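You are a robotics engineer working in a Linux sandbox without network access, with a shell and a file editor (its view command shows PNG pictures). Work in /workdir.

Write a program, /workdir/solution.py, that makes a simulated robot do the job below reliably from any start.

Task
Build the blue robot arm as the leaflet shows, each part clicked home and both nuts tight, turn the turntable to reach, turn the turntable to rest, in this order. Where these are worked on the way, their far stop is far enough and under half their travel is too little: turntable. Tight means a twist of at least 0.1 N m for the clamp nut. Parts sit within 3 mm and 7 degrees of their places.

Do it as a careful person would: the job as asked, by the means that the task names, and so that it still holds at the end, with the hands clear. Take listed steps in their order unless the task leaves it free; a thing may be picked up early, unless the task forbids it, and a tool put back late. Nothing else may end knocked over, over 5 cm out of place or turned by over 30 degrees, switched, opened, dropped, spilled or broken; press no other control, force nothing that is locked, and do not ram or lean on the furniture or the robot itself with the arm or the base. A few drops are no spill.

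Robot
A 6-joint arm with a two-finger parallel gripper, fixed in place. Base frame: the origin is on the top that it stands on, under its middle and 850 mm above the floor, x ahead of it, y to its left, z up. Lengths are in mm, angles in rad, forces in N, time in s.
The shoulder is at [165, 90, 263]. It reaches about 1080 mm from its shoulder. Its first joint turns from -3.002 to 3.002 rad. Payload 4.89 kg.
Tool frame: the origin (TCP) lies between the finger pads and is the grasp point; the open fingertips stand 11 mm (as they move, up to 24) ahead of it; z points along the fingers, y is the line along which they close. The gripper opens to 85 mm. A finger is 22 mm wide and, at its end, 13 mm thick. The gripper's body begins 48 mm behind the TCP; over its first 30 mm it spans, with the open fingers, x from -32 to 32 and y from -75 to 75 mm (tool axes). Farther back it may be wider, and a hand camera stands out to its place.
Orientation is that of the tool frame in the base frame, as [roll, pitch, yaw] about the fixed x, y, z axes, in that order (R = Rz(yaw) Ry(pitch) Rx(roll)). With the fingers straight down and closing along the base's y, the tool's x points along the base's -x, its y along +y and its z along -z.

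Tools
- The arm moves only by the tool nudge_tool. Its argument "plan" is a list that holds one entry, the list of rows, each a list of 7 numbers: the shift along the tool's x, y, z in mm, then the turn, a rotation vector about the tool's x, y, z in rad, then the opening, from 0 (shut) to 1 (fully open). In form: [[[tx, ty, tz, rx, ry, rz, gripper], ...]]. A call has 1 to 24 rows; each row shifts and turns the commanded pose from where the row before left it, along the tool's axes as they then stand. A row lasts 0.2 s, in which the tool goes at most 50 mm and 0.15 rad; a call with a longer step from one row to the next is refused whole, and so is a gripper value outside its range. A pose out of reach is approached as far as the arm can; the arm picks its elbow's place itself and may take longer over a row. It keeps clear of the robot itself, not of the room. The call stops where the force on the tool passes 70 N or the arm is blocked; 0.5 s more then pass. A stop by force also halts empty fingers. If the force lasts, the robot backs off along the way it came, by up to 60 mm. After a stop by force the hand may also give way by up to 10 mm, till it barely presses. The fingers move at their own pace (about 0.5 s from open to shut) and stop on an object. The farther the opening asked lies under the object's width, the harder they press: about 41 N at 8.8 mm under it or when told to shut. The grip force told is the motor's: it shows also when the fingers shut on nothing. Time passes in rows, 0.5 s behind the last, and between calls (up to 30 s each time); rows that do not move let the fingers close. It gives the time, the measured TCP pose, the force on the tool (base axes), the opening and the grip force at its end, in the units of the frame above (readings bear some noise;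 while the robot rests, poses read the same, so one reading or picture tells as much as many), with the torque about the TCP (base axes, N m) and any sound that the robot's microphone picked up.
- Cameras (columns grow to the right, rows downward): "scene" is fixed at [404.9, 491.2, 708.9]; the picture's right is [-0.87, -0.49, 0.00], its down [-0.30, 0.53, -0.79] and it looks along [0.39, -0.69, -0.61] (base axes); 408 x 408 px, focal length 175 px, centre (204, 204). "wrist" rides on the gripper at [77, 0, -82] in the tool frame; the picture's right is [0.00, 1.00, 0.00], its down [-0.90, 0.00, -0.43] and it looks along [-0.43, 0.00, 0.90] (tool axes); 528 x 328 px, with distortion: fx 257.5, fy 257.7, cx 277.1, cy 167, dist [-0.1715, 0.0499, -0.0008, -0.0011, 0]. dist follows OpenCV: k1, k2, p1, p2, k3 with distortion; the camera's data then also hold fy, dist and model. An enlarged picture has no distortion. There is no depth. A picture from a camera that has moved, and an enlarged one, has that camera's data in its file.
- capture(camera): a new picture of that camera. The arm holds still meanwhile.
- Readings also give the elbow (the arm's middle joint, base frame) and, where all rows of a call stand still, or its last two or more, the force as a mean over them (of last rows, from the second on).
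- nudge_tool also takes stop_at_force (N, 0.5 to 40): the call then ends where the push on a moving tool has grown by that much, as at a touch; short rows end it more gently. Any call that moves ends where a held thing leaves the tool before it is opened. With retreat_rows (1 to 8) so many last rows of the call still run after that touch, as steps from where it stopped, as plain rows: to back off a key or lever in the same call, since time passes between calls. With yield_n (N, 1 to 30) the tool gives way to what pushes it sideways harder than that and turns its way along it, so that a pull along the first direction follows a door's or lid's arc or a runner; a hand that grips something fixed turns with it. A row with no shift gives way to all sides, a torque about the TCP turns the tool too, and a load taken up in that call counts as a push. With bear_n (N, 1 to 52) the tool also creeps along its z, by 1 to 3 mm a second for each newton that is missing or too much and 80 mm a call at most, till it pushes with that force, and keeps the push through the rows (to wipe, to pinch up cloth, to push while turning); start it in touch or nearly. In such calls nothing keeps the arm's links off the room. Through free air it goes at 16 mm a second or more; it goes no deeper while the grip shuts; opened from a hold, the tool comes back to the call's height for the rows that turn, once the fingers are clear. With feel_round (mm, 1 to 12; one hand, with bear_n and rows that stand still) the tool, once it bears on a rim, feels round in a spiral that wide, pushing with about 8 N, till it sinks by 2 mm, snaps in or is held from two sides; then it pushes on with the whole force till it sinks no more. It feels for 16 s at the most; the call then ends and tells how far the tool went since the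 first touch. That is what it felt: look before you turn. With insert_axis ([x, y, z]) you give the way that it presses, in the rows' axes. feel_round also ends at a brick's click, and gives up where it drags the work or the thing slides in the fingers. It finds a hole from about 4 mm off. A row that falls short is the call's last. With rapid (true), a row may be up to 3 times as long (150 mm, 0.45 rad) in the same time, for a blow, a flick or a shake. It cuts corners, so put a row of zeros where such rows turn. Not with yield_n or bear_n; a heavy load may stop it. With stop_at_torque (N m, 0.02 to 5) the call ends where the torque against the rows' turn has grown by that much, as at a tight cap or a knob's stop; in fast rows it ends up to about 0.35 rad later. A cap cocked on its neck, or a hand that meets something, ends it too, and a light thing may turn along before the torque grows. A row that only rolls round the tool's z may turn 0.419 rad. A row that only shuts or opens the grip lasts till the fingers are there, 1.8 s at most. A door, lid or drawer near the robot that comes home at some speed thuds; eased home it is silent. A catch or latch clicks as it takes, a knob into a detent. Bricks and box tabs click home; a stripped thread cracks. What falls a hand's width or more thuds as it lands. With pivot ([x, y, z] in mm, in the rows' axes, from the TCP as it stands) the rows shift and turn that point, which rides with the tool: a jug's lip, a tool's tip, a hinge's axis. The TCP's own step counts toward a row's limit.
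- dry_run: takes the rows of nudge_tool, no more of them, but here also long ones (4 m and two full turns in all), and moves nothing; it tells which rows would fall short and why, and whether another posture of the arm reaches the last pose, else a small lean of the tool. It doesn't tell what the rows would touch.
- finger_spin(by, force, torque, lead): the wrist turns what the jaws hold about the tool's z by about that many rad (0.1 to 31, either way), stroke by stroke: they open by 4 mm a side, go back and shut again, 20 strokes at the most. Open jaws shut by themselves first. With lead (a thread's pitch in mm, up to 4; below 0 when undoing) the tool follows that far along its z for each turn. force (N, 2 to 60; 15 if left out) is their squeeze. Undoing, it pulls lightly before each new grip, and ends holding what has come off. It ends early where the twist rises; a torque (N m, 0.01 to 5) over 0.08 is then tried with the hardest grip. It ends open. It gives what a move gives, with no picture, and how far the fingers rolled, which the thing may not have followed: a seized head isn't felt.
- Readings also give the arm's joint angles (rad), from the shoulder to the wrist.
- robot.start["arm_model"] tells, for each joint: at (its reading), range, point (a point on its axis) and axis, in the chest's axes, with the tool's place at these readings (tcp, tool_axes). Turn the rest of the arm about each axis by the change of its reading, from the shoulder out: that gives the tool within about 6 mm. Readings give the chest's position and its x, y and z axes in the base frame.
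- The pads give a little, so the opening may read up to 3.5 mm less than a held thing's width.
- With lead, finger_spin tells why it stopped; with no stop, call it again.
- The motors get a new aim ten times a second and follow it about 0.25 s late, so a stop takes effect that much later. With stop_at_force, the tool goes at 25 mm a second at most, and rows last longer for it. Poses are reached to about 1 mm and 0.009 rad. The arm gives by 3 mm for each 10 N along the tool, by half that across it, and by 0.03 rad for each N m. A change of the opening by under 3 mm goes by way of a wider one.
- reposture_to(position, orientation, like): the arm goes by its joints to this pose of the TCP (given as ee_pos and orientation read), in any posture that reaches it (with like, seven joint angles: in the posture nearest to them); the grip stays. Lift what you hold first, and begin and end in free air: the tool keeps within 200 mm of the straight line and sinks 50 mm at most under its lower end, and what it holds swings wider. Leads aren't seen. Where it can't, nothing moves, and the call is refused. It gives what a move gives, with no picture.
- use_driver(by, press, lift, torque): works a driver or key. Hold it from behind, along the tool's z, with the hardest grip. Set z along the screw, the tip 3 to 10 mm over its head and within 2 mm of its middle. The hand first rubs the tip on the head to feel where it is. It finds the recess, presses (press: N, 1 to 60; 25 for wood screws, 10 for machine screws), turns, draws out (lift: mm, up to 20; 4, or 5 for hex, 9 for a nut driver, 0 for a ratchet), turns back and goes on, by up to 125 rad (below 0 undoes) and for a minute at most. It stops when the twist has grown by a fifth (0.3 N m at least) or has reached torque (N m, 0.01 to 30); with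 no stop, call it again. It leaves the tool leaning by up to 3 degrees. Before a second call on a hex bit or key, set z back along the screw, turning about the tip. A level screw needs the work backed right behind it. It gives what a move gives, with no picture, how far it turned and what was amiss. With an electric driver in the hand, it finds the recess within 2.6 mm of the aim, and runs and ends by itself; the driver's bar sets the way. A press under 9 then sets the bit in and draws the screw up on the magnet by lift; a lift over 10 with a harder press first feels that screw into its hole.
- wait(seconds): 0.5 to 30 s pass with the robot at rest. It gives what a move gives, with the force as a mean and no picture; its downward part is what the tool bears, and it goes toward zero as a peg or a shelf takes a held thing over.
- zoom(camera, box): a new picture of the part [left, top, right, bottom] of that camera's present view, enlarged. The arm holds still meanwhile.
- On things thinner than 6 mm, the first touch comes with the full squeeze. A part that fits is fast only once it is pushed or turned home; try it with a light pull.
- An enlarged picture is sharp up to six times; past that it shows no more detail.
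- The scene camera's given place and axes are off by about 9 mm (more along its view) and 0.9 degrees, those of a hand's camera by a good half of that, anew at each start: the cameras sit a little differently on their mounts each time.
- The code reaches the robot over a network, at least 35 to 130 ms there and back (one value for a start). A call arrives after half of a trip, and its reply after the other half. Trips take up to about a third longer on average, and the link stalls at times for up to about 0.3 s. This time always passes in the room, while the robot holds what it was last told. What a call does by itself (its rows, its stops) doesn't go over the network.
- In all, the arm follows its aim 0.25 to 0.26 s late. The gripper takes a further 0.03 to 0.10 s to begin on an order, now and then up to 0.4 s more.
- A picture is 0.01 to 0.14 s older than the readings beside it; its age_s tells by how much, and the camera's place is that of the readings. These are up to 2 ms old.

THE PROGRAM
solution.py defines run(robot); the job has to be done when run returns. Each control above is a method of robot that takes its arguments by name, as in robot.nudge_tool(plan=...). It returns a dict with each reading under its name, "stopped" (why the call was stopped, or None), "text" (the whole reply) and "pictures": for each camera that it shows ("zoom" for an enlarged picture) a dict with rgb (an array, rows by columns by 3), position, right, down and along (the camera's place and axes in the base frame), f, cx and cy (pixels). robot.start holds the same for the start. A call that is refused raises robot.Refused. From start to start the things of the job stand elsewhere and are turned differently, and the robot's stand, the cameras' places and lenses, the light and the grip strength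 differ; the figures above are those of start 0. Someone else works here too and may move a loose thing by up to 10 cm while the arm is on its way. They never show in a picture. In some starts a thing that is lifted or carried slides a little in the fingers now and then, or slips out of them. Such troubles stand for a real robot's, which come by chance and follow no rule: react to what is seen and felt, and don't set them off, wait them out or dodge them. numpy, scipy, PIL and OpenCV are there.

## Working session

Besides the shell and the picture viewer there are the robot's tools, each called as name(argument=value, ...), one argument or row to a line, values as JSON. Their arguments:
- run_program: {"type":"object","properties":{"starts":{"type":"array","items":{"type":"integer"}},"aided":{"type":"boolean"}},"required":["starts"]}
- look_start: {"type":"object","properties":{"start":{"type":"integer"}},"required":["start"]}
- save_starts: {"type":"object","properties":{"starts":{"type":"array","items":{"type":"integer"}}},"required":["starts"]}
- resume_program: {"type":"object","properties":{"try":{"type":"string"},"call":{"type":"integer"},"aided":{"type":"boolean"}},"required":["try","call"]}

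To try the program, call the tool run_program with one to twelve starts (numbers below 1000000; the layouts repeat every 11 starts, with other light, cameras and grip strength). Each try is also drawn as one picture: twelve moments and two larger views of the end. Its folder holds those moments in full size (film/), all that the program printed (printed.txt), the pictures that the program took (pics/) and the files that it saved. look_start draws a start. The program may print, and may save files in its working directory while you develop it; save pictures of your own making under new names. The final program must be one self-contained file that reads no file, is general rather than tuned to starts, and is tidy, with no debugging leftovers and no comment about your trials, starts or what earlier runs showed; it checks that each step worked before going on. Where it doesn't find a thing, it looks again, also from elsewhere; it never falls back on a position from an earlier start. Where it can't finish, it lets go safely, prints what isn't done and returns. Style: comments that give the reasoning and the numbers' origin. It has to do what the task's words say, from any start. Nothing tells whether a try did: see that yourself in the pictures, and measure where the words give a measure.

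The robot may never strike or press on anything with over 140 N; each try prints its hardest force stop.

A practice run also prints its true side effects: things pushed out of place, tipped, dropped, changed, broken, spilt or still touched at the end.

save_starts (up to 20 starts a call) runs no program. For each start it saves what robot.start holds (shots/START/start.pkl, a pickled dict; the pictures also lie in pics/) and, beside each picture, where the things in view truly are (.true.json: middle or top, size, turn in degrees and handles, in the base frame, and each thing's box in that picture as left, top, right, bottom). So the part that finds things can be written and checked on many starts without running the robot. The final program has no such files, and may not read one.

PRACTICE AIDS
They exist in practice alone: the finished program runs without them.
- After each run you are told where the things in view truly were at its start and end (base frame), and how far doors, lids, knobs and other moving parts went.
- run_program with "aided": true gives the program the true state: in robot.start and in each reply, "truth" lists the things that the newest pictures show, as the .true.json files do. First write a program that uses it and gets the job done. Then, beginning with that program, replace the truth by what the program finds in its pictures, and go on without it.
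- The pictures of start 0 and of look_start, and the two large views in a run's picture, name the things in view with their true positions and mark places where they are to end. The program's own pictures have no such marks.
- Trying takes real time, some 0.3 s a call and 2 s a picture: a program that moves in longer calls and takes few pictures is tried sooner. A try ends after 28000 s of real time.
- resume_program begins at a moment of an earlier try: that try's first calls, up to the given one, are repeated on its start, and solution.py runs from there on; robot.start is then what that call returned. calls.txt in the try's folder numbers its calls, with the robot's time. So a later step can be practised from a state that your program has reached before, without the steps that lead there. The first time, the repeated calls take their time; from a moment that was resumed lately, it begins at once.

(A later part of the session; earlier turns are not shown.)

View /workdir/m.png

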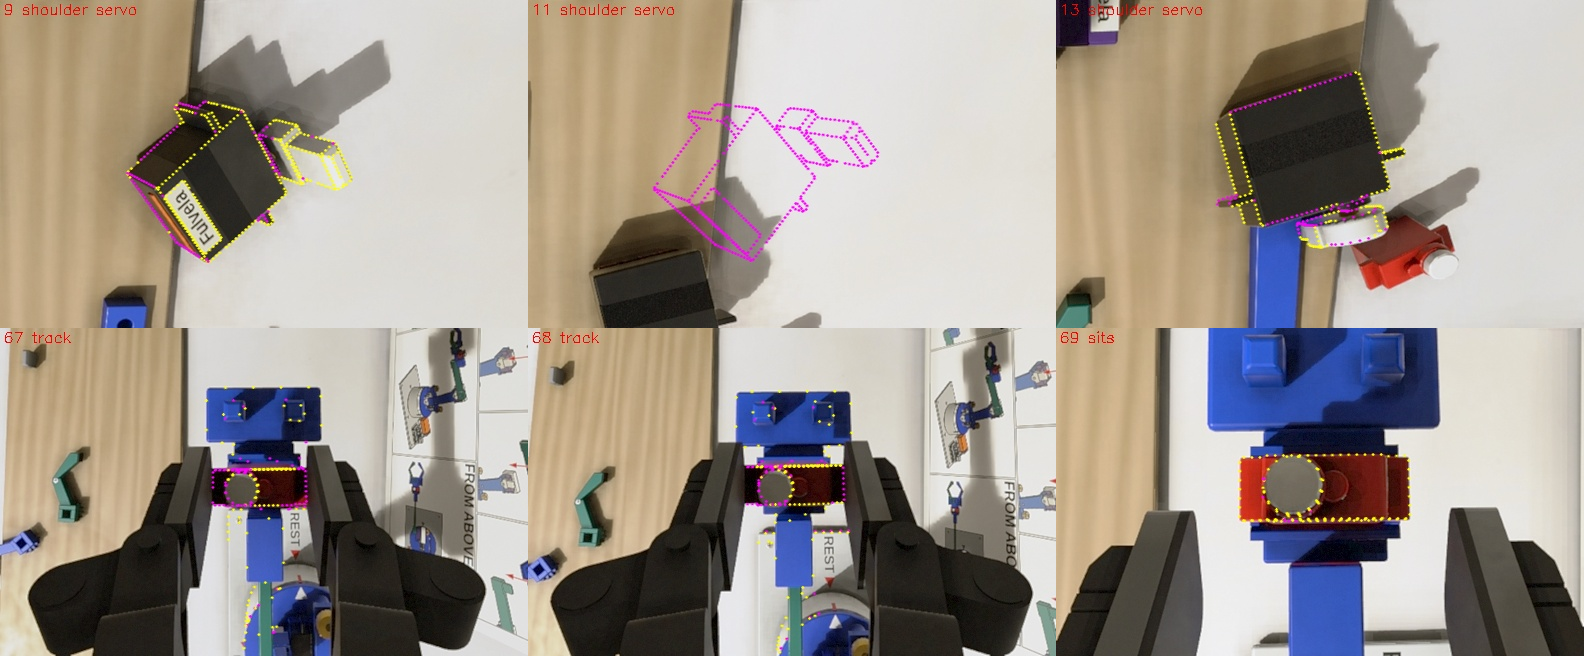

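run_program(
  starts=[1,2,3,4,5,6,7,8],
)

```text
start 1: the program ran to its end; ended at 838 s after 323 calls; force stops 0; side effects: none; picture: runs/018_start1/film.png
truly, at the start (base frame, mm): robot arm base middle [771.0, -481.0, 31.0], turned -45.0 degrees; clamp bar middle [785.0, -751.0, 4.0], turned -66.0 degrees; control board middle [737.0, -609.0, 10.0], turned 165.0 degrees; battery pack middle [565.0, -559.0, 19.0], turned 1.0 degrees; shoulder servo middle [486.0, -330.0, 24.0], turned -15.0 degrees; clamp nut middle [482.0, -534.0, 15.0], turned 172.0 degrees; upper arm middle [317.0, -308.0, 19.0], turned -70.0 degrees; elbow servo middle [363.0, -204.0, 18.0], turned 167.0 degrees; servo clip middle [268.0, -263.0, 13.0], turned -83.0 degrees; forearm middle [380.0, -513.0, 26.0], turned 157.0 degrees; claw plate middle [563.0, -437.0, 19.0], turned 170.0 degrees; claw servo middle [473.0, -621.0, 15.0], turned -166.0 degrees; claw finger middle [359.0, -365.0, 14.0], turned 122.0 degrees; claw finger middle [605.0, -666.0, 14.0], turned -110.0 degrees; turntable middle [762.0, -467.0, 68.0], turned to 0.0 degrees (shut 0.0, open 120.0); plywood parts board middle [506.0, -498.0, 12.0], turned -45.0 degrees
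truly, at the end (base frame, mm): robot arm base middle [771.0, -480.0, 31.0], turned -45.0 degrees; clamp bar middle [770.0, -458.0, 93.0], turned -44.0 degrees; control board middle [814.0, -554.0, 26.0], turned -45.0 degrees; battery pack middle [852.0, -515.0, 22.0], turned -45.0 degrees; shoulder servo middle [761.0, -467.0, 88.0], turned -45.0 degrees; clamp nut middle [746.0, -433.0, 104.0], turned -177.0 degrees; clamp nut middle [795.0, -481.0, 104.0], turned -1.0 degrees; upper arm middle [317.0, -308.0, 19.0], turned -70.0 degrees; elbow servo middle [363.0, -204.0, 18.0], turned 167.0 degrees; servo clip middle [268.0, -263.0, 13.0], turned -83.0 degrees; forearm middle [380.0, -513.0, 25.0], turned 157.0 degrees; claw plate middle [563.0, -437.0, 19.0], turned 170.0 degrees; claw servo middle [473.0, -621.0, 15.0], turned -166.0 degrees; claw finger middle [359.0, -365.0, 14.0], turned 122.0 degrees; claw finger middle [605.0, -666.0, 14.0], turned -110.0 degrees; turntable middle [762.0, -466.0, 68.0], turned to 0.7 degrees (shut 0.0, open 120.0)
truly, parts that move: turntable turns from 0 (shut) to 120 (open) degrees: 0 at the start, 0 to 0.7 on the way, 0.7 at the end; relays drawer slides from 0 (shut) to 118 (open) mm: 0 at the start, 0 to 0 on the way, 0 at the end; sweep button slides from 0 (shut) to 3 (open) mm: -0 at the start, -0 to -0 on the way, -0 at the end
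upper arm: the arm stopped on its way: out of reach
upper arm: the arm stopped on its way: out of reach
upper arm: the arm stopped on its way: out of reach
upper arm: the arm stopped on its way: out of reach
upper arm: the arm stopped on its way: out of reach
upper arm: the arm stopped on its way: out of reach
upper arm: the arm stopped on its way: out of reach
upper arm: the arm stopped on its way: out of reach
upper arm: the arm stopped on its way: out of reach
upper arm: the arm stopped on its way: out of reach
upper arm: the arm stopped on its way: out of reach
upper arm: the arm stopped on its way: out of reach
upper arm: the arm stopped on its way: out of reach
upper arm: the arm stopped on its way: out of reach
Giving up the upper arm could not be put in
Not done: the upper arm is not in; the elbow servo is not in; the servo clip is not in; the forearm is not in; the claw plate is not in; the claw servo is not in; the green claw finger is not in; the blue claw finger is not in; the turntable was not turned to REACH; the turntable was not turned back to REST.

start 2: the program ran to its end; ended at 485 s after 317 calls; force stops 0; side effects: none; picture: runs/018_start2/film.png
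truly, at the start (base frame, mm): robot arm base middle [885.0, 205.0, 31.0], turned 0.0 degrees; clamp bar middle [447.0, -101.0, 4.0], turned -5.0 degrees; control board middle [914.0, 78.0, 18.0], turned -80.0 degrees; battery pack middle [861.0, -67.0, 19.0], turned 19.0 degrees; shoulder servo middle [426.0, 126.0, 19.0], turned 71.0 degrees; clamp nut middle [934.0, -23.0, 15.0], turned 81.0 degrees; clamp nut middle [592.0, -109.0, 7.0], turned -123.0 degrees; upper arm middle [521.0, 110.0, 23.0], turned 91.0 degrees; elbow servo middle [584.0, 62.0, 26.0], turned -168.0 degrees; servo clip middle [666.0, 127.0, 13.0], turned -2.0 degrees; forearm middle [505.0, -35.0, 28.0], turned -30.0 degrees; claw plate middle [830.0, 70.0, 19.0], turned 148.0 degrees; claw servo middle [683.0, 40.0, 23.0], turned 179.0 degrees; claw finger middle [696.0, -15.0, 14.0], turned 24.0 degrees; claw finger middle [735.0, 118.0, 11.0], turned 83.0 degrees; turntable middle [869.0, 208.0, 68.0], turned to 0.0 degrees (shut 0.0, open 120.0)
truly, at the end (base frame, mm): robot arm base middle [885.0, 205.0, 31.0], turned 0.0 degrees; clamp bar middle [870.0, 220.0, 93.0], turned 0.0 degrees; battery pack middle [967.0, 237.0, 21.0], turned 0.0 degrees; shoulder servo middle [869.0, 206.0, 88.0], turned 0.0 degrees; clamp nut middle [785.0, 162.0, 19.0], turned -82.0 degrees; clamp nut middle [592.0, -109.0, 7.0], turned -123.0 degrees; upper arm middle [521.0, 110.0, 23.0], turned 91.0 degrees; elbow servo middle [584.0, 62.0, 26.0], turned -168.0 degrees; servo clip middle [666.0, 127.0, 13.0], turned -2.0 degrees; forearm middle [505.0, -35.0, 28.0], turned -30.0 degrees; claw plate middle [830.0, 70.0, 19.0], turned 148.0 degrees; claw servo middle [683.0, 40.0, 23.0], turned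 179.0 degrees; claw finger middle [696.0, -15.0, 14.0], turned 24.0 degrees; claw finger middle [735.0, 118.0, 11.0], turned 83.0 degrees; turntable middle [869.0, 208.0, 68.0], turned to 0.0 degrees (shut 0.0, open 120.0); plywood parts board middle [710.0, 5.0, 12.0], turned 0.0 degrees
truly, parts that move: turntable turns from 0 (shut) to 120 (open) degrees: 0 at the start, 0 to 0 on the way, 0 at the end
left clamp nut: it did not come tight
Giving up the left clamp nut was not found
Not done: the left clamp nut is not in; the right clamp nut is not in; the upper arm is not in; the elbow servo is not in; the servo clip is not in; the forearm is not in; the claw plate is not in; the claw servo is not in; the green claw finger is not in; the blue claw finger is not in; the turntable was not turned to REACH; the turntable was not turned back to REST.

start 3: the program ran to its end; ended at 1227 s after 569 calls; force stops 0; side effects: none; picture: runs/018_start3/film.png
truly, at the start (base frame, mm): robot arm base middle [771.0, -481.0, 31.0], turned -45.0 degrees; clamp bar middle [552.0, -410.0, 11.0], turned 29.0 degrees; control board middle [594.0, -583.0, 18.0], turned 61.0 degrees; battery pack middle [566.0, -658.0, 19.0], turned 131.0 degrees; shoulder servo middle [476.0, -608.0, 25.0], turned 137.0 degrees; clamp nut middle [532.0, -507.0, 15.0], turned 121.0 degrees; clamp nut middle [285.0, -224.0, 7.0], turned -34.0 degrees; upper arm middle [352.0, -327.0, 25.0], turned -2.0 degrees; elbow servo middle [490.0, -347.0, 24.0], turned 173.0 degrees; servo clip middle [494.0, -472.0, 21.0], turned 35.0 degrees; forearm middle [372.0, -434.0, 28.0], turned 62.0 degrees; claw plate middle [835.0, -707.0, 11.0], turned 170.0 degrees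; claw servo middle [614.0, -437.0, 15.0], turned -63.0 degrees; claw finger middle [734.0, -654.0, 6.0], turned -55.0 degrees; claw finger middle [664.0, -537.0, 14.0], turned 177.0 degrees; turntable middle [762.0, -467.0, 68.0], turned to 0.0 degrees (shut 0.0, open 120.0)
truly, at the end (base frame, mm): robot arm base middle [771.0, -480.0, 31.0], turned -45.0 degrees; clamp bar middle [771.0, -457.0, 93.0], turned -45.0 degrees; control board middle [814.0, -554.0, 26.0], turned -45.0 degrees; battery pack middle [852.0, -515.0, 21.0], turned -44.0 degrees; shoulder servo middle [761.0, -467.0, 88.0], turned -45.0 degrees; clamp nut middle [747.0, -433.0, 104.0], turned 96.0 degrees; clamp nut middle [795.0, -481.0, 104.0], turned 161.0 degrees; upper arm middle [740.0, -459.0, 145.0], turned -45.0 degrees; elbow servo middle [735.0, -462.0, 209.0], turned -45.0 degrees; servo clip middle [745.0, -451.0, 199.0], turned 135.0 degrees; forearm middle [682.0, -433.0, 228.0], turned -45.0 degrees; claw plate middle [627.0, -378.0, 242.0], turned -45.0 degrees; claw servo middle [627.0, -378.0, 251.0], turned -45.0 degrees; claw finger middle [603.0, -329.0, 242.0], turned -45.0 degrees; claw finger middle [579.0, -353.0, 242.0], turned -46.0 degrees; turntable middle [762.0, -466.0, 68.0], turned to 0.0 degrees (shut 0.0, open 120.0)
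truly, parts that move: turntable turns from 0 (shut) to 120 (open) degrees: 0 at the start, 0 to 120 on the way, 0 at the end
claw servo: it has slid in the fingers so that they would be in the way
The arm is built, and was turned to REACH and back to REST.

start 4: the program ran to its end; ended at 1161 s after 580 calls; force stops 0; side effects: none; picture: runs/018_start4/film.png
truly, at the start (base frame, mm): robot arm base middle [885.0, 205.0, 31.0], turned 0.0 degrees; clamp bar middle [719.0, 1.0, 12.0], turned -143.0 degrees; control board middle [674.0, 128.0, 10.0], turned 13.0 degrees; battery pack middle [1052.0, -49.0, 11.0], turned -68.0 degrees; shoulder servo middle [811.0, -84.0, 27.0], turned -88.0 degrees; clamp nut middle [474.0, 12.0, 7.0], turned 162.0 degrees; clamp nut middle [748.0, -110.0, 7.0], turned -57.0 degrees; upper arm middle [459.0, 78.0, 23.0], turned 79.0 degrees; elbow servo middle [418.0, 21.0, 18.0], turned -163.0 degrees; servo clip middle [568.0, -16.0, 21.0], turned -152.0 degrees; forearm middle [632.0, -118.0, 7.0], turned -165.0 degrees; claw plate middle [1022.0, 65.0, 11.0], turned -161.0 degrees; claw servo middle [803.0, 9.0, 23.0], turned 121.0 degrees; claw finger middle [974.0, -27.0, 6.0], turned -7.0 degrees; claw finger middle [848.0, 71.0, 14.0], turned 73.0 degrees; turntable middle [869.0, 208.0, 68.0], turned to 0.0 degrees (shut 0.0, open 120.0)
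truly, at the end (base frame, mm): robot arm base middle [884.0, 205.0, 31.0], turned 0.0 degrees; clamp bar middle [869.0, 221.0, 93.0], turned -180.0 degrees; control board middle [967.0, 184.0, 26.0], turned 1.0 degrees; battery pack middle [966.0, 238.0, 21.0], turned -1.0 degrees; shoulder servo middle [868.0, 207.0, 88.0], turned 0.0 degrees; clamp nut middle [834.0, 221.0, 104.0], turned 67.0 degrees; clamp nut middle [902.0, 222.0, 104.0], turned -20.0 degrees; upper arm middle [848.0, 198.0, 145.0], turned 0.0 degrees; elbow servo middle [846.0, 193.0, 209.0], turned 0.0 degrees; servo clip middle [846.0, 207.0, 199.0], turned 1.0 degrees; forearm middle [788.0, 175.0, 228.0], turned 0.0 degrees; claw plate middle [711.0, 175.0, 242.0], turned 0.0 degrees; claw servo middle [711.0, 175.0, 251.0], turned 0.0 degrees; claw finger middle [659.0, 192.0, 242.0], turned 0.0 degrees; claw finger middle [659.0, 158.0, 242.0], turned -1.0 degrees; turntable middle [868.0, 208.0, 68.0], turned to 0.0 degrees (shut 0.0, open 120.0)
truly, parts that move: turntable turns from 0 (shut) to 120 (open) degrees: 0 at the start, 0 to 120 on the way, 0 at the end
The arm is built, and was turned to REACH and back to REST.

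start 5: the program ran to its end; ended at 1497 s after 761 calls; force stops 0; side effects: none; picture: runs/018_start5/film.png
truly, at the start (base frame, mm): robot arm base middle [885.0, 205.0, 31.0], turned 0.0 degrees; clamp bar middle [1030.0, 37.0, 4.0], turned 98.0 degrees; control board middle [896.0, 52.0, 18.0], turned 88.0 degrees; battery pack middle [927.0, -17.0, 19.0], turned 38.0 degrees; shoulder servo middle [574.0, 106.0, 25.0], turned 32.0 degrees; clamp nut middle [859.0, -95.0, 7.0], turned -144.0 degrees; clamp nut middle [482.0, 123.0, 7.0], turned 177.0 degrees; upper arm middle [670.0, 117.0, 23.0], turned -54.0 degrees; elbow servo middle [700.0, -16.0, 26.0], turned -65.0 degrees; servo clip middle [447.0, 41.0, 13.0], turned -170.0 degrees; forearm middle [697.0, -97.0, 20.0], turned 175.0 degrees; claw plate middle [793.0, 76.0, 19.0], turned 163.0 degrees; claw servo middle [807.0, -4.0, 23.0], turned -46.0 degrees; claw finger middle [525.0, -13.0, 14.0], turned -70.0 degrees; claw finger middle [805.0, -52.0, 14.0], turned 0.0 degrees; turntable middle [869.0, 208.0, 68.0], turned to 0.0 degrees (shut 0.0, open 120.0)
truly, at the end (base frame, mm): robot arm base middle [884.0, 206.0, 31.0], turned 0.0 degrees; clamp bar middle [868.0, 222.0, 93.0], turned -180.0 degrees; control board middle [967.0, 184.0, 26.0], turned 0.0 degrees; battery pack middle [966.0, 238.0, 22.0], turned 0.0 degrees; shoulder servo middle [868.0, 207.0, 88.0], turned -1.0 degrees; clamp nut middle [902.0, 222.0, 104.0], turned -84.0 degrees; clamp nut middle [834.0, 221.0, 104.0], turned -175.0 degrees; upper arm middle [848.0, 199.0, 145.0], turned -1.0 degrees; elbow servo middle [846.0, 193.0, 209.0], turned 0.0 degrees; servo clip middle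 [846.0, 208.0, 199.0], turned -1.0 degrees; forearm middle [788.0, 176.0, 228.0], turned 0.0 degrees; claw plate middle [711.0, 176.0, 242.0], turned 0.0 degrees; claw servo middle [711.0, 176.0, 251.0], turned 0.0 degrees; claw finger middle [659.0, 193.0, 242.0], turned 0.0 degrees; claw finger middle [659.0, 160.0, 242.0], turned -1.0 degrees; turntable middle [868.0, 209.0, 68.0], turned to 0.0 degrees (shut 0.0, open 120.0)
truly, parts that move: turntable turns from 0 (shut) to 120 (open) degrees: 0 at the start, 0 to 120 on the way, 0 at the end
clamp bar: the fingers shut to 0 mm on it, not to 16
upper arm: it slipped out of the fingers
upper arm: no free way was found
upper arm: no free way was found
upper arm: no free way was found
upper arm: no free way was found
upper arm: no free way was found
upper arm: no free way was found
The arm is built, and was turned to REACH and back to REST.

start 6: the program ran to its end; ended at 1137 s after 546 calls; force stops 0; side effects: none; picture: runs/018_start6/film.png
truly, at the start (base frame, mm): robot arm base middle [959.0, 208.0, 31.0], turned -2.0 degrees; clamp bar middle [486.0, 129.0, 4.0], turned -40.0 degrees; control board middle [908.0, 88.0, 18.0], turned -145.0 degrees; battery pack middle [899.0, -88.0, 18.0], turned -49.0 degrees; shoulder servo middle [594.0, 83.0, 27.0], turned -51.0 degrees; clamp nut middle [516.0, 24.0, 15.0], turned 14.0 degrees; clamp nut middle [947.0, 29.0, 7.0], turned 97.0 degrees; upper arm middle [714.0, -48.0, 27.0], turned -24.0 degrees; elbow servo middle [437.0, 13.0, 18.0], turned 30.0 degrees; servo clip middle [410.0, -50.0, 13.0], turned 177.0 degrees; forearm middle [628.0, -50.0, 28.0], turned 176.0 degrees; claw plate middle [812.0, 52.0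, 19.0], turned 90.0 degrees; claw servo middle [694.0, -102.0, 15.0], turned 50.0 degrees; claw finger middle [922.0, -21.0, 14.0], turned 7.0 degrees; claw finger middle [805.0, -52.0, 14.0], turned 0.0 degrees; turntable middle [943.0, 212.0, 68.0], turned to 0.0 degrees (shut 0.0, open 120.0)
truly, at the end (base frame, mm): robot arm base middle [915.0, 199.0, 31.0], turned -2.0 degrees; clamp bar middle [899.0, 215.0, 93.0], turned -2.0 degrees; control board middle [997.0, 174.0, 26.0], turned -1.0 degrees; battery pack middle [998.0, 228.0, 22.0], turned -1.0 degrees; shoulder servo middle [899.0, 200.0, 88.0], turned -2.0 degrees; clamp nut middle [865.0, 216.0, 104.0], turned -69.0 degrees; clamp nut middle [933.0, 214.0, 104.0], turned 87.0 degrees; upper arm middle [879.0, 193.0, 145.0], turned -2.0 degrees; elbow servo middle [876.0, 187.0, 209.0], turned -2.0 degrees; servo clip middle [877.0, 202.0, 199.0], turned -3.0 degrees; forearm middle [818.0, 173.0, 228.0], turned -3.0 degrees; claw plate middle [741.0, 176.0, 242.0], turned -3.0 degrees; claw servo middle [741.0, 176.0, 251.0], turned -3.0 degrees; claw finger middle [689.0, 196.0, 242.0], turned -2.0 degrees; claw finger middle [688.0, 162.0, 242.0], turned -3.0 degrees; turntable middle [899.0, 202.0, 68.0], turned to 0.0 degrees (shut 0.0, open 120.0)
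truly, parts that move: turntable turns from 0 (shut) to 120 (open) degrees: 0 at the start, 0 to 120 on the way, 0 at the end
upper arm: no free way was found
The arm is built, and was turned to REACH and back to REST.

start 7: the program ran to its end; ended at 1269 s after 523 calls; force stops 0; side effects: none; picture: runs/018_start7/film.png
truly, at the start (base frame, mm): robot arm base middle [867.0, 200.0, 31.0], turned -3.0 degrees; clamp bar middle [858.0, 41.0, 9.0], turned -179.0 degrees; control board middle [965.0, 53.0, 10.0], turned 121.0 degrees; battery pack middle [619.0, -89.0, 18.0], turned 79.0 degrees; shoulder servo middle [519.0, 128.0, 19.0], turned 85.0 degrees; clamp nut middle [798.0, 4.0, 15.0], turned 179.0 degrees; upper arm middle [421.0, 69.0, 27.0], turned 110.0 degrees; elbow servo middle [358.0, -35.0, 18.0], turned -103.0 degrees; servo clip middle [555.0, -46.0, 21.0], turned 121.0 degrees; forearm middle [719.0, -85.0, 28.0], turned -164.0 degrees; claw plate middle [712.0, 56.0, 19.0], turned 3.0 degrees; claw servo middle [459.0, -100.0, 15.0], turned -61.0 degrees; claw finger middle [722.0, 0.0, 14.0], turned 179.0 degrees; claw finger middle [604.0, 105.0, 10.0], turned -167.0 degrees; turntable middle [851.0, 204.0, 68.0], turned to 0.0 degrees (shut 0.0, open 120.0); plywood parts board middle [610.0, 5.0, 12.0], turned 0.0 degrees
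truly, at the end (base frame, mm): robot arm base middle [866.0, 201.0, 31.0], turned -3.0 degrees; clamp bar middle [852.0, 217.0, 93.0], turned 176.0 degrees; control board middle [948.0, 174.0, 26.0], turned -3.0 degrees; battery pack middle [950.0, 228.0, 22.0], turned -3.0 degrees; shoulder servo middle [850.0, 203.0, 88.0], turned -3.0 degrees; clamp nut middle [817.0, 219.0, 104.0], turned -41.0 degrees; clamp nut middle [885.0, 216.0, 104.0], turned 117.0 degrees; upper arm middle [830.0, 196.0, 145.0], turned -3.0 degrees; elbow servo middle [827.0, 190.0, 209.0], turned -4.0 degrees; servo clip middle [828.0, 205.0, 199.0], turned 176.0 degrees; forearm middle [768.0, 177.0, 228.0], turned -4.0 degrees; claw plate middle [691.0, 183.0, 242.0], turned -4.0 degrees; claw servo middle [691.0, 183.0, 251.0], turned -4.0 degrees; claw finger middle [641.0, 203.0, 242.0], turned -4.0 degrees; claw finger middle [638.0, 169.0, 242.0], turned -4.0 degrees; turntable middle [850.0, 205.0, 68.0], turned to 0.0 degrees (shut 0.0, open 120.0)
truly, parts that move: turntable turns from 0 (shut) to 120 (open) degrees: 0 at the start, 0 to 120 on the way, 0 at the end; fifth-lowest-row far-right drawer slides from 0 (shut) to 118 (open) mm: 4 at the start, 4 to 4 on the way, 4 at the end; servo tester switch turns from -12 (shut) to 12 (open) degrees: -12 at the start, -12 to -12 on the way, -12 at the end
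The arm is built, and was turned to REACH and back to REST.

start 8: the program ran to its end; ended at 531 s after 322 calls; force stops 0; side effects: none; picture: runs/018_start8/film.png
truly, at the start (base frame, mm): robot arm base middle [885.0, 205.0, 31.0], turned 0.0 degrees; clamp bar middle [562.0, -51.0, 12.0], turned -64.0 degrees; control board middle [877.0, 53.0, 18.0], turned 63.0 degrees; battery pack middle [962.0, 33.0, 15.0], turned 16.0 degrees; shoulder servo middle [575.0, 131.0, 19.0], turned 166.0 degrees; clamp nut middle [726.0, 52.0, 15.0], turned 46.0 degrees; clamp nut middle [995.0, 100.0, 7.0], turned -125.0 degrees; upper arm middle [685.0, 97.0, 27.0], turned -71.0 degrees; elbow servo middle [460.0, 131.0, 18.0], turned 163.0 degrees; servo clip middle [876.0, -69.0, 17.0], turned -112.0 degrees; forearm middle [429.0, -34.0, 20.0], turned -138.0 degrees; claw plate middle [1075.0, 20.0, 11.0], turned 25.0 degrees; claw servo middle [796.0, 93.0, 23.0], turned 43.0 degrees; claw finger middle [713.0, -58.0, 14.0], turned 0.0 degrees; claw finger middle [822.0, -67.0, 14.0], turned -114.0 degrees; turntable middle [869.0, 208.0, 68.0], turned to 0.0 degrees (shut 0.0, open 120.0)
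truly, at the end (base frame, mm): robot arm base middle [885.0, 205.0, 31.0], turned 0.0 degrees; clamp bar middle [869.0, 221.0, 93.0], turned 0.0 degrees; battery pack middle [967.0, 237.0, 22.0], turned 0.0 degrees; shoulder servo middle [869.0, 206.0, 88.0], turned 0.0 degrees; clamp nut middle [759.0, 265.0, 8.0], turned -116.0 degrees; clamp nut middle [995.0, 100.0, 7.0], turned -125.0 degrees; upper arm middle [685.0, 97.0, 27.0], turned -71.0 degrees; elbow servo middle [460.0, 131.0, 18.0], turned 163.0 degrees; servo clip middle [876.0, -69.0, 17.0], turned -112.0 degrees; forearm middle [429.0, -34.0, 20.0], turned -138.0 degrees; claw plate middle [1075.0, 20.0, 11.0], turned 25.0 degrees; claw servo middle [796.0, 93.0, 23.0], turned 43.0 degrees; claw finger middle [713.0, -58.0, 14.0], turned 0.0 degrees; claw finger middle [822.0, -67.0, 14.0], turned -114.0 degrees; turntable middle [869.0, 208.0, 68.0], turned to 0.0 degrees (shut 0.0, open 120.0); plywood parts board middle [710.0, 5.0, 12.0], turned 0.0 degrees
truly, parts that move: turntable turns from 0 (shut) to 120 (open) degrees: 0 at the start, 0 to 0 on the way, 0 at the end
left clamp nut: it did not come tight
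Giving up the left clamp nut was not found
Not done: the left clamp nut is not in; the right clamp nut is not in; the upper arm is not in; the elbow servo is not in; the servo clip is not in; the forearm is not in; the claw plate is not in; the claw servo is not in; the green claw finger is not in; the blue claw finger is not in; the turntable was not turned to REACH; the turntable was not turned back to REST.
```

```bash
cd /workdir; for s in 2 8; do echo "--- $s"; sed -n '/== clamp bar/,$p' runs/018_start$s/log.txt | cut -c1-230 | head -42; done
```

```text
--- 2
 206 == clamp bar  rt 481 cpu 93
 214   examine 0.81 [ 447.8 -101.8    0.1][ -0.5   0.  175. ] moved 0.4 0.01 ['o13', 'o14']
 214   take w15.9+12 tip[0. 0. 3.] dir[ 0.  0. -1.] lean 0 roll -0.5 cost 1.5 seat 
 230   holds w16.1 [-0.  0.  0.][0. 0. 0.]
 235   regard kept 0.63 free 0.66 [ 0.2 -0.9  0.5][ 0.1  0.5 -0.2] 
 235   track 0.51 [-0.2 -0.1  0. ][0.  0.  0.2] angle -0.2 ['o15']
 243      nudge_ {'stop_at_force': 4} h=0.3 F [ 0.3  0.2 -0.1] w16.1 ['stopped in row 9: force']
 243   home True [ 0.4 -0.   0.3][ 0.3 -0.2 -0. ]
 245   sits clamp bar True 0.51 0.53 [-0.1 -0.8  1.4][-0.6  1.   0.1] ['o16']
 245 == left clamp nut  rt 526 cpu 97
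 252   examine 0.33 [934.2 -23.5   8. ][  0.1  -0.1 125.4] moved 1.2 0.24 ['o17', 'o18']
 252   search 2 {'left clam': 0.33}
 252   take w16.7+12 tip[0. 0. 5.] dir[ 0.  0. -1.] lean 0 roll -0.0 cost 2.6 seat 
 268   holds w16.8 [-0.6  0.  -0.4][ 0.  -0.1  0. ]
 274   regard kept 0.26 free 0.41 [-1.6 -0.5  1. ][-0.1  0.7  0. ] SLIP 0.41 [-2.8 -0.5  2.5][ 0.  -0.1  0. ]
 274   track 0.55 [0.5 0.1 0. ][ 0.   0.  -0.2] angle -0.4 ['o19']
 277   regard kept 0.42 free 0.45 [ 0.1 -0.1  0.1][ 0.  -0.4  0. ] 
 277   track 0.54 [-0.1 -0.1  0. ][0.  0.  0.1] angle -0.3 ['o20']
 284      nudge_ {'stop_at_force': 3} h=4.9 F [ 0.3 -0.4  0.7] w16.8 ['stopped in row 6: force']
 303      finger {} [833.3 220.8 129.8] F [-1.4 -0.6  0.6] w0.0 ['heard: thud', 'fingers rolled: 2.443', 'strokes: 2', 'stopped: the grip shut on nothing']
 306      finger {} [833.3 220.8 129.8] F [ 0.2  0.2 -0.5] w0.0 ['fingers rolled: 0.0', 'strokes: 0', 'stopped: the jaws are shut, and hold nothing']
 308      finger {} [833.3 220.8 129.8] F [ 0.2 -0.2 -0.2] w0.0 ['fingers rolled: 0.0', 'strokes: 0', 'stopped: the jaws are shut, and hold nothing']
 310      finger {} [833.3 220.8 129.8] F [0.3 0.4 0. ] w0.0 ['fingers rolled: 0.0', 'strokes: 0', 'stopped: the jaws are shut, and hold nothing']
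 312      finger {} [833.3 220.8 129.8] F [-0.3  0.9  0.5] w0.0 ['fingers rolled: 0.0', 'strokes: 0', 'stopped: the jaws are shut, and hold nothing']
 314      finger {} [833.3 220.8 129.8] F [-0.2 -0.4 -0.7] w0.0 ['fingers rolled: 0.0', 'strokes: 0', 'stopped: the jaws are shut, and hold nothing']
 317   SETBACK it did not come tight
 317 == left clamp nut  rt 594 cpu 106
 320   examine 0.02 [836.6 220.1 102.1][ 0.3  1.2 -0.6] moved 0.9 0.01 ['o21', 'o22']
 320   search 2 {'left clam': 0.0}
 327   search 2 {'left clam': 0.25}
 334   examine 0.14 [793.1 164.3  17.3][-165.4  -89.  -176.3] moved 1.8 0.15 ['o23', 'o24']
 334   search 2 {'left clam': 0.23}
 334   examine 0.19 [786.9 164.6  12.6][  0.  -33.   68.7] moved 2.2 0.06 ['o25', 'o26']
 354   search 9 {'left clam': 0.0}
 410   search 23 {'left clam': 0.42}
 423   examine 0.03 [302.3 187.7   0.4][  1.1 -26.6 -26.4] moved 3.2 0.03 ['o27', 'o28']
 423   search 2 {'left clam': 0.0}
 472   search 23 {'left clam': 0.0}
 472 GIVING UP Traceback (most recent call last):
  File "solution.py", line 2144, in run
    try: job.do()
         ~~~~~~^^
--- 8
 223 == clamp bar  rt 538 cpu 115
 230   examine 0.61 [561.5 -51.1   8.1][  0.1  -0.  115.9] moved 0.5 0.00 ['o13', 'o14']
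 230   take w15.9+12 tip[0. 0. 3.] dir[ 0.  0. -1.] lean 0 roll 0.7 cost 1.5 seat 
 246   holds w16.2 [0.1 0.  0.2][0.  0.1 0. ]
 251   regard kept 0.59 free 0.60 [0.2 0.  0.5][ 0.   0.3 -0.1] 
 251   track 0.48 [ 0.2 -0.2  0. ][0.  0.  0.2] angle -0.3 ['o15']
 259      nudge_ {'stop_at_force': 4} h=0.5 F [-0.3  0.4  0.6] w16.2 ['stopped in row 9: force']
 259   home True [ 0.6 -0.3  0.5][-0.2 -0.  -0.3]
 261   sits clamp bar True 0.47 0.49 [-0.7 -0.5  1.8][-0.8  1.5 -0.4] ['o16']
 261 == left clamp nut  rt 578 cpu 119
 267   examine 0.30 [725.7  52.    8. ][-0.  0.  4.] moved 0.3 0.00 ['o17', 'o18']
 267   search 2 {'left clam': 0.31}
 267   take w16.7+12 tip[0. 0. 5.] dir[ 0.  0. -1.] lean 0 roll 0.1 cost 2.6 seat 
 285   holds w17.0 [-0.6  0.  -0.1][0.  0.1 0. ]
 288   regard kept 0.11 free 0.35 [ 0.1 -0.2  2. ][-0.   1.6  0. ] SLIP 0.39 [-2.4 -0.2  5.8][-0.  -1.8 -0. ]
 288   track 0.54 [-0.3  0.1  0. ][ 0.  0. -0.] angle -0.3 ['o19']
 290   regard kept 0.16 free 0.43 [-0.3  0.1 -1.6][-0.1  1.  -0. ] SLIP 0.43 [-0.7  0.1 -1.6][-0.1  1.  -0. ]
 290   track 0.52 [ 0.2 -0.1  0. ][ 0.   0.  -0.1] angle -0.4 ['o20']
 298      nudge_ {'stop_at_force': 3} h=3.3 F [-1.4  0.5  0.1] w17.0 ['stopped in row 6: force']
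 316      finger {} [832.  220.3 129.2] F [-0.4  0.5 -1.1] w0.1 ['fingers rolled: 2.443', 'strokes: 2', 'stopped: the grip shut on nothing']
 318      finger {} [832.  220.3 129.2] F [-0.1 -0.8 -0.3] w0.1 ['fingers rolled: 0.0', 'strokes: 0', 'stopped: the jaws are shut, and hold nothing']
 321      finger {} [832.  220.3 129.2] F [-0.8  0.3 -0.4] w0.1 ['fingers rolled: 0.0', 'strokes: 0', 'stopped: the jaws are shut, and hold nothing']
 323      finger {} [832.  220.3 129.2] F [-0.5 -0.4  0.5] w0.1 ['fingers rolled: 0.0', 'strokes: 0', 'stopped: the jaws are shut, and hold nothing']
 325      finger {} [832.  220.3 129.2] F [ 0.4  0.  -0.6] w0.1 ['fingers rolled: 0.0', 'strokes: 0', 'stopped: the jaws are shut, and hold nothing']
 327      finger {} [832.  220.3 129.2] F [ 1.  -0.5 -0.7] w0.1 ['fingers rolled: 0.0', 'strokes: 0', 'stopped: the jaws are shut, and hold nothing']
 330   SETBACK it did not come tight
 331 == left clamp nut  rt 644 cpu 129
 334   examine 0.02 [834.8 218.7  97.4][   0.1    0.1 -178.9] moved 3.1 0.02 ['o21', 'o22']
 334   search 2 {'left clam': 0.0}
 340   search 2 {'left clam': 0.0, 'right cla': 0.0}
 366   search 9 {'left clam': 0.29, 'right cla': 0.0}
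 387   examine 0.22 [994.4 100.    0. ][  0.   0. -13.] moved 0.2 0.06 ['o23', 'o24']
 387   search 2 {'left clam': 0.22}
 442   search 23 {'left clam': 0.43, 'right cla': 0.22}
 462   examine 0.03 [298.3 189.5  -0. ][ 0.2 -0.6  5.3] moved 2.7 0.01 ['o25', 'o26']
 462   search 2 {'left clam': 0.0}
 516   search 23 {'left clam': 0.0}
 516 GIVING UP Traceback (most recent call last):
  File "solution.py", line 2144, in run
    try: job.do()
         ~~~~~~^^
  File "solution.py", line 2064, in do
```

```bash
cd /workdir && grep -A6 "clamp nut  rt" runs/018_start[134567]/log.txt | grep -E "regard|holds" | cut -c6-150; grep -B2 -A0 "finger {}" runs/018_start[134567]/log.txt | cut -c6-200 | grep -v track
```

```text
018_start1/log.txt- 290   holds w16.6 [-0.5  0.   0.3][ 0.  -0.1  0. ]
018_start1/log.txt- 296   regard kept 0.38 free 0.38 [-1.2 -0.2  0.5][-0.   1.6  0. ] 
018_start1/log.txt- 461   holds w16.4 [-0.   0.   0.5][0.  0.1 0. ]
018_start1/log.txt- 466   regard kept 0.34 free 0.39 [-0.6 -0.3  1.2][-0.1  1.   0. ] SLIP 0.40 [-1.8 -0.3  2.6][0.  0.4 0. ]
018_start1/log.txt- 468   regard kept 0.38 free 0.44 [-0.5 -0.2 -0.5][-0.  0.  0.] 
018_start3/log.txt- 287   holds w16.8 [-0.4  0.   0.5][ 0.  -0.2  0. ]
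018_start3/log.txt- 290   regard kept 0.40 free 0.42 [-0.9 -0.2  0.5][-0.   1.5  0. ] 
018_start3/log.txt- 461   holds w17.0 [-0.3  0.  -0.5][0. 0. 0.]
018_start3/log.txt- 465   regard kept 0.31 free 0.33 [-0.3 -0.3  0.5][0. 2. 0.] 
018_start3/log.txt- 493   holds w16.5 [-0.5  0.   0.3][ 0.  -0.2  0. ]
018_start3/log.txt- 497   regard kept 0.08 free 0.42 [ 0.6 -0.   1.9][-0.  1.  0.] SLIP 0.45 [-0.5 -0.   3. ][-0.   0.5 -0. ]
018_start3/log.txt- 500   regard kept 0.40 free 0.46 [-0.3 -0.  -1. ][-0. -0. -0.] SLIP 0.46 [-0.2 -0.  -1. ][-0. -0. -0.]
018_start4/log.txt- 305   holds w16.6 [ 0.1  0.  -0. ][0. 0. 0.]
018_start4/log.txt- 311   regard kept 0.44 free 0.42 [ 0.2 -0.1 -0.3][0.  1.3 0. ] 
018_start4/log.txt- 335   holds w17.1 [0.3 0.  0.3][ 0.  -0.3  0. ]
018_start4/log.txt- 339   regard kept 0.43 free 0.46 [-1.5 -0.1  1. ][0.  1.1 0. ] 
018_start4/log.txt- 519   holds w16.3 [ 0.9  0.  -0. ][ 0.  -0.1  0. ]
018_start4/log.txt- 524   regard kept 0.44 free 0.47 [-1.4 -0.2  1.3][-0.   0.9  0. ] 
018_start5/log.txt- 314   holds w16.6 [0.2 0.  0. ][0.  0.3 0. ]
018_start5/log.txt- 318   regard kept 0.38 free 0.46 [-0.4 -0.2  2. ][-0.   1.1 -0. ] SLIP 0.46 [-0.8 -0.2  2. ][-0.   1.1 -0. ]
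018_start5/log.txt- 500   holds w17.0 [-0.6  0.   0.5][ 0.  -0.1  0. ]
018_start5/log.txt- 505   regard kept 0.55 free 0.58 [-0.2  0.1  1. ][0.  0.4 0. ] 
018_start5/log.txt- 530   holds w16.8 [-0.1  0.  -0.2][0.  0.2 0. ]
018_start5/log.txt- 534   regard kept 0.39 free 0.44 [-1.2 -0.2  1.7][-0.1  1.1 -0. ] 
018_start6/log.txt- 269   holds w16.6 [0.2 0.  0.2][ 0.  -0.2  0. ]
018_start6/log.txt- 273   regard kept 0.42 free 0.45 [-0.3 -0.2  0.7][-0.   1.1  0. ] 
018_start6/log.txt- 486   holds w16.8 [-0.1  0.  -0. ][0. 0. 0.]
018_start6/log.txt- 491   regard kept 0.41 free 0.46 [ 0.2 -0.3 -1. ][-0.1  1.5 -0.1] 
018_start6/log.txt- 515   holds w16.9 [ 0.2  0.  -0.5][0.  0.1 0. ]
018_start6/log.txt- 520   regard kept 0.41 free 0.44 [-0.8 -0.3  0.6][-0.1  1.3  0. ] 
018_start7/log.txt- 254   holds w16.8 [ 0.   0.  -0.2][ 0.  -0.3  0. ]
018_start7/log.txt- 259   regard kept 0.46 free 0.50 [ 0.2 -0.4 -0.1][-0.   1.2  0.1] 
018_start7/log.txt- 283   holds w16.8 [0.5 0.  0.6][0.  0.1 0. ]
018_start7/log.txt- 286   regard kept 0.43 free 0.43 [-0.4 -0.2  0.1][-0.   1.4 -0. ] 
018_start7/log.txt- 472   holds w16.4 [ 0.3  0.  -0.1][ 0.  -0.2  0. ]
018_start7/log.txt- 478   regard kept 0.39 free 0.41 [-0.2 -0.   0.6][-0.   1.1 -0. ] 
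018_start1/log.txt- 300      nudge_ {'stop_at_force': 3} h=5.1 F [-0.8  1.  -0.3] w16.6 ['stopped in row 5: force']
018_start1/log.txt: 367      finger {} [ 747.1 -433.8  129.1] F [0.5 0.5 0. ] w25.4 ['fingers rolled: 21.468', 'strokes: 8']
018_start1/log.txt: 440      finger {} [ 747.1 -433.3  127.9] F [ 0.  -0.7  0.8] w25.4 ['fingers rolled: 16.65', 'strokes: 8', 'stopped: the twist at the wrist rose to the torque asked for']

018_start1/log.txt- 474      nudge_ {'stop_at_force': 3} h=4.6 F [-0.3 -0.3  0.2] w16.4 ['stopped in row 6: force']
018_start1/log.txt: 533      finger {} [ 795.  -480.9  132.2] F [ 0.5 -0.3  0.2] w25.5 ['fingers rolled: 18.326', 'strokes: 7']
018_start1/log.txt: 599      finger {} [ 795.8 -481.4  130.7] F [-0.9 -0.7  0.9] w25.5 ['fingers rolled: 18.85', 'strokes: 7']
018_start1/log.txt: 630      finger {} [ 795.7 -481.1  130.3] F [ 1.1 -0.6  0.4] w25.5 ['fingers rolled: 3.229', 'strokes: 4', 'stopped: the twist at the wrist rose to the torque asked for']

018_start3/log.txt- 297      nudge_ {'stop_at_force': 3} h=4.9 F [-0.1  0.9 -0.3] w16.8 ['stopped in row 5: force']
018_start3/log.txt: 366      finger {} [ 746.9 -434.3  126.7] F [-0.3 -0.6  0.1] w25.5 ['fingers rolled: 21.468', 'strokes: 8']
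018_start3/log.txt: 438      finger {} [ 746.6 -433.7  127.4] F [0.5 0.5 0.4] w25.5 ['fingers rolled: 16.214', 'strokes: 8', 'stopped: the twist at the wrist rose to the torque asked for']

018_start3/log.txt- 507      nudge_ {'stop_at_force': 3} h=4.9 F [ 0.9 -0.5 -0.5] w16.5 ['stopped in row 6: force']
018_start3/log.txt: 575      finger {} [ 795.1 -480.8  129.7] F [-0.2  0.  -0.6] w25.6 ['fingers rolled: 21.468', 'strokes: 8']
018_start3/log.txt: 639      finger {} [ 794.6 -481.6  128.3] F [0.7 0.1 0.2] w25.6 ['fingers rolled: 18.85', 'strokes: 7']
018_start3/log.txt: 658      finger {} [ 794.8 -481.2  128.7] F [ 0.3  0.7 -0.4] w25.6 ['fingers rolled: 0.297', 'strokes: 2', 'stopped: the twist at the wrist rose to the torque asked for']

018_start4/log.txt- 346      nudge_ {'stop_at_force': 3} h=7.1 F [-0.6  0.2 -0.2] w16.9 ['stopped in row 5: force']
018_start4/log.txt- 352      nudge_ {'bear_n': 5} h=4.9 F [-2.2 -1.3 -0.1] w16.9 ['the tool went since the first touch: [-0.7, -1.9, -0.1]', 'stopped in row 3: it sank and bears again, or is held
018_start4/log.txt: 420      finger {} [834.1 219.3 128.2] F [-0.4  0.9  0.1] w25.7 ['fingers rolled: 21.293', 'strokes: 8']
018_start4/log.txt: 493      finger {} [833.3 219.3 126.6] F [-0.5  0.4  0.3] w25.7 ['fingers rolled: 16.65', 'strokes: 8', 'stopped: the twist at the wrist rose to the torque asked for']

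018_start4/log.txt- 530      nudge_ {'stop_at_force': 3} h=5.2 F [-0.4 -0.1  0.3] w16.3 ['stopped in row 5: force']
018_start4/log.txt: 599      finger {} [901.2 222.1 128.9] F [ 0.1  0.  -0.3] w25.5 ['fingers rolled: 21.468', 'strokes: 8']
018_start4/log.txt: 670      finger {} [901.6 222.7 126.3] F [-0.7  0.2 -0.6] w25.5 ['fingers rolled: 16.65', 'strokes: 8', 'stopped: the twist at the wrist rose to the torque asked for']

018_start5/log.txt- 324      nudge_ {'stop_at_force': 3} h=3.3 F [0.3 0.6 0.5] w16.6 ['stopped in row 6: force']
018_start5/log.txt: 383      finger {} [834.  221.1 128.7] F [-1.1 -0.1  0.3] w26.0 ['fingers rolled: 18.151', 'strokes: 7']
018_start5/log.txt: 450      finger {} [833.5 220.9 126. ] F [ 0.3 -0.7  0.2] w26.0 ['fingers rolled: 18.85', 'strokes: 7']
018_start5/log.txt: 472      finger {} [833.8 220.9 125.7] F [-0.1  0.2  0.4] w25.7 ['fingers rolled: 1.082', 'strokes: 2', 'stopped: the twist at the wrist rose to the torque asked for']

018_start5/log.txt- 540      nudge_ {'stop_at_force': 3} h=5.2 F [0.3 1.3 0.8] w16.8 ['stopped in row 4: force']
018_start5/log.txt: 608      finger {} [901.  223.9 128.1] F [-0.3  0.5 -0.1] w25.6 ['fingers rolled: 21.468', 'strokes: 8']
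018_start5/log.txt: 679      finger {} [901.3 222.4 127. ] F [0.  0.3 0.4] w25.6 ['fingers rolled: 16.668', 'strokes: 8', 'stopped: the twist at the wrist rose to the torque asked for']

018_start6/log.txt- 280      nudge_ {'stop_at_force': 3} h=5.4 F [ 0.2 -0.4 -0.4] w16.6 ['stopped in row 5: force']
018_start6/log.txt: 339      finger {} [865.7 215.2 129.4] F [-0.2  0.8 -0.4] w25.8 ['fingers rolled: 18.151', 'strokes: 7']
018_start6/log.txt: 405      finger {} [865.6 215.3 127.7] F [-0.1 -0.5  0.6] w25.8 ['fingers rolled: 18.85', 'strokes: 7']
018_start6/log.txt: 462      finger {} [865.7 215.7 126.6] F [ 0.3  0.9 -0.4] w25.8 ['fingers rolled: 5.777', 'strokes: 7', 'stopped: the twist at the wrist rose to the torque asked for']

018_start6/log.txt- 526      nudge_ {'stop_at_force': 3} h=5.3 F [0.  0.7 0.2] w16.9 ['stopped in row 5: force']
018_start6/log.txt: 585      finger {} [933.2 214.6 128.7] F [-0.3  0.   0. ] w25.6 ['fingers rolled: 18.151', 'strokes: 7']
018_start6/log.txt: 650      finger {} [933.5 213.9 125.9] F [0.8 0.  0. ] w25.6 ['fingers rolled: 18.85', 'strokes: 7']
018_start6/log.txt: 671      finger {} [933.3 213.8 126.3] F [ 0.6 -0.3 -0.3] w25.6 ['fingers rolled: 0.716', 'strokes: 2', 'stopped: the twist at the wrist rose to the torque asked for']

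018_start7/log.txt- 294      nudge_ {'stop_at_force': 3} h=5.4 F [-1.7 -1.5 -0.3] w16.8 ['stopped in row 5: force']
018_start7/log.txt: 352      finger {} [817.8 219.  128.8] F [-0.1  0.6 -0.2] w25.5 ['fingers rolled: 18.151', 'strokes: 7']
018_start7/log.txt: 416      finger {} [817.9 219.  126.1] F [ 0.   0.2 -1.1] w25.5 ['fingers rolled: 18.85', 'strokes: 7']
018_start7/log.txt: 452      finger {} [818.1 219.1 125.1] F [-0.5  0.1  0.9] w25.9 ['fingers rolled: 3.194', 'strokes: 4', 'stopped: the twist at the wrist rose to the torque asked for']

018_start7/log.txt- 484      nudge_ {'stop_at_force': 3} h=5.5 F [ 0.4 -0.4  0.3] w16.4 ['stopped in row 5: force']
018_start7/log.txt: 543      finger {} [885.7 214.9 128.3] F [ 0.8 -0.1  1.4] w25.5 ['fingers rolled: 18.151', 'strokes: 7']
018_start7/log.txt: 608      finger {} [885.5 215.4 126.2] F [-1.3 -0.6  0.1] w25.5 ['fingers rolled: 18.85', 'strokes: 7']
018_start7/log.txt: 681      finger {} [885.2 215.3 124.5] F [-0.7  0.1 -0.7] w25.5 ['fingers rolled: 8.36', 'strokes: 9']
018_start7/log.txt: 748      finger {} [885.2 215.5 121.2] F [-0.4  0.5  0.2] w25.5 ['fingers rolled: 7.627', 'strokes: 9']
018_start7/log.txt: 801      finger {} [885.1 215.8 121.3] F [ 0.4  0.  -0.7] w25.5 ['fingers rolled: 8.5', 'strokes: 7', 'stopped: the twist at the wrist rose to the torque asked for']
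```

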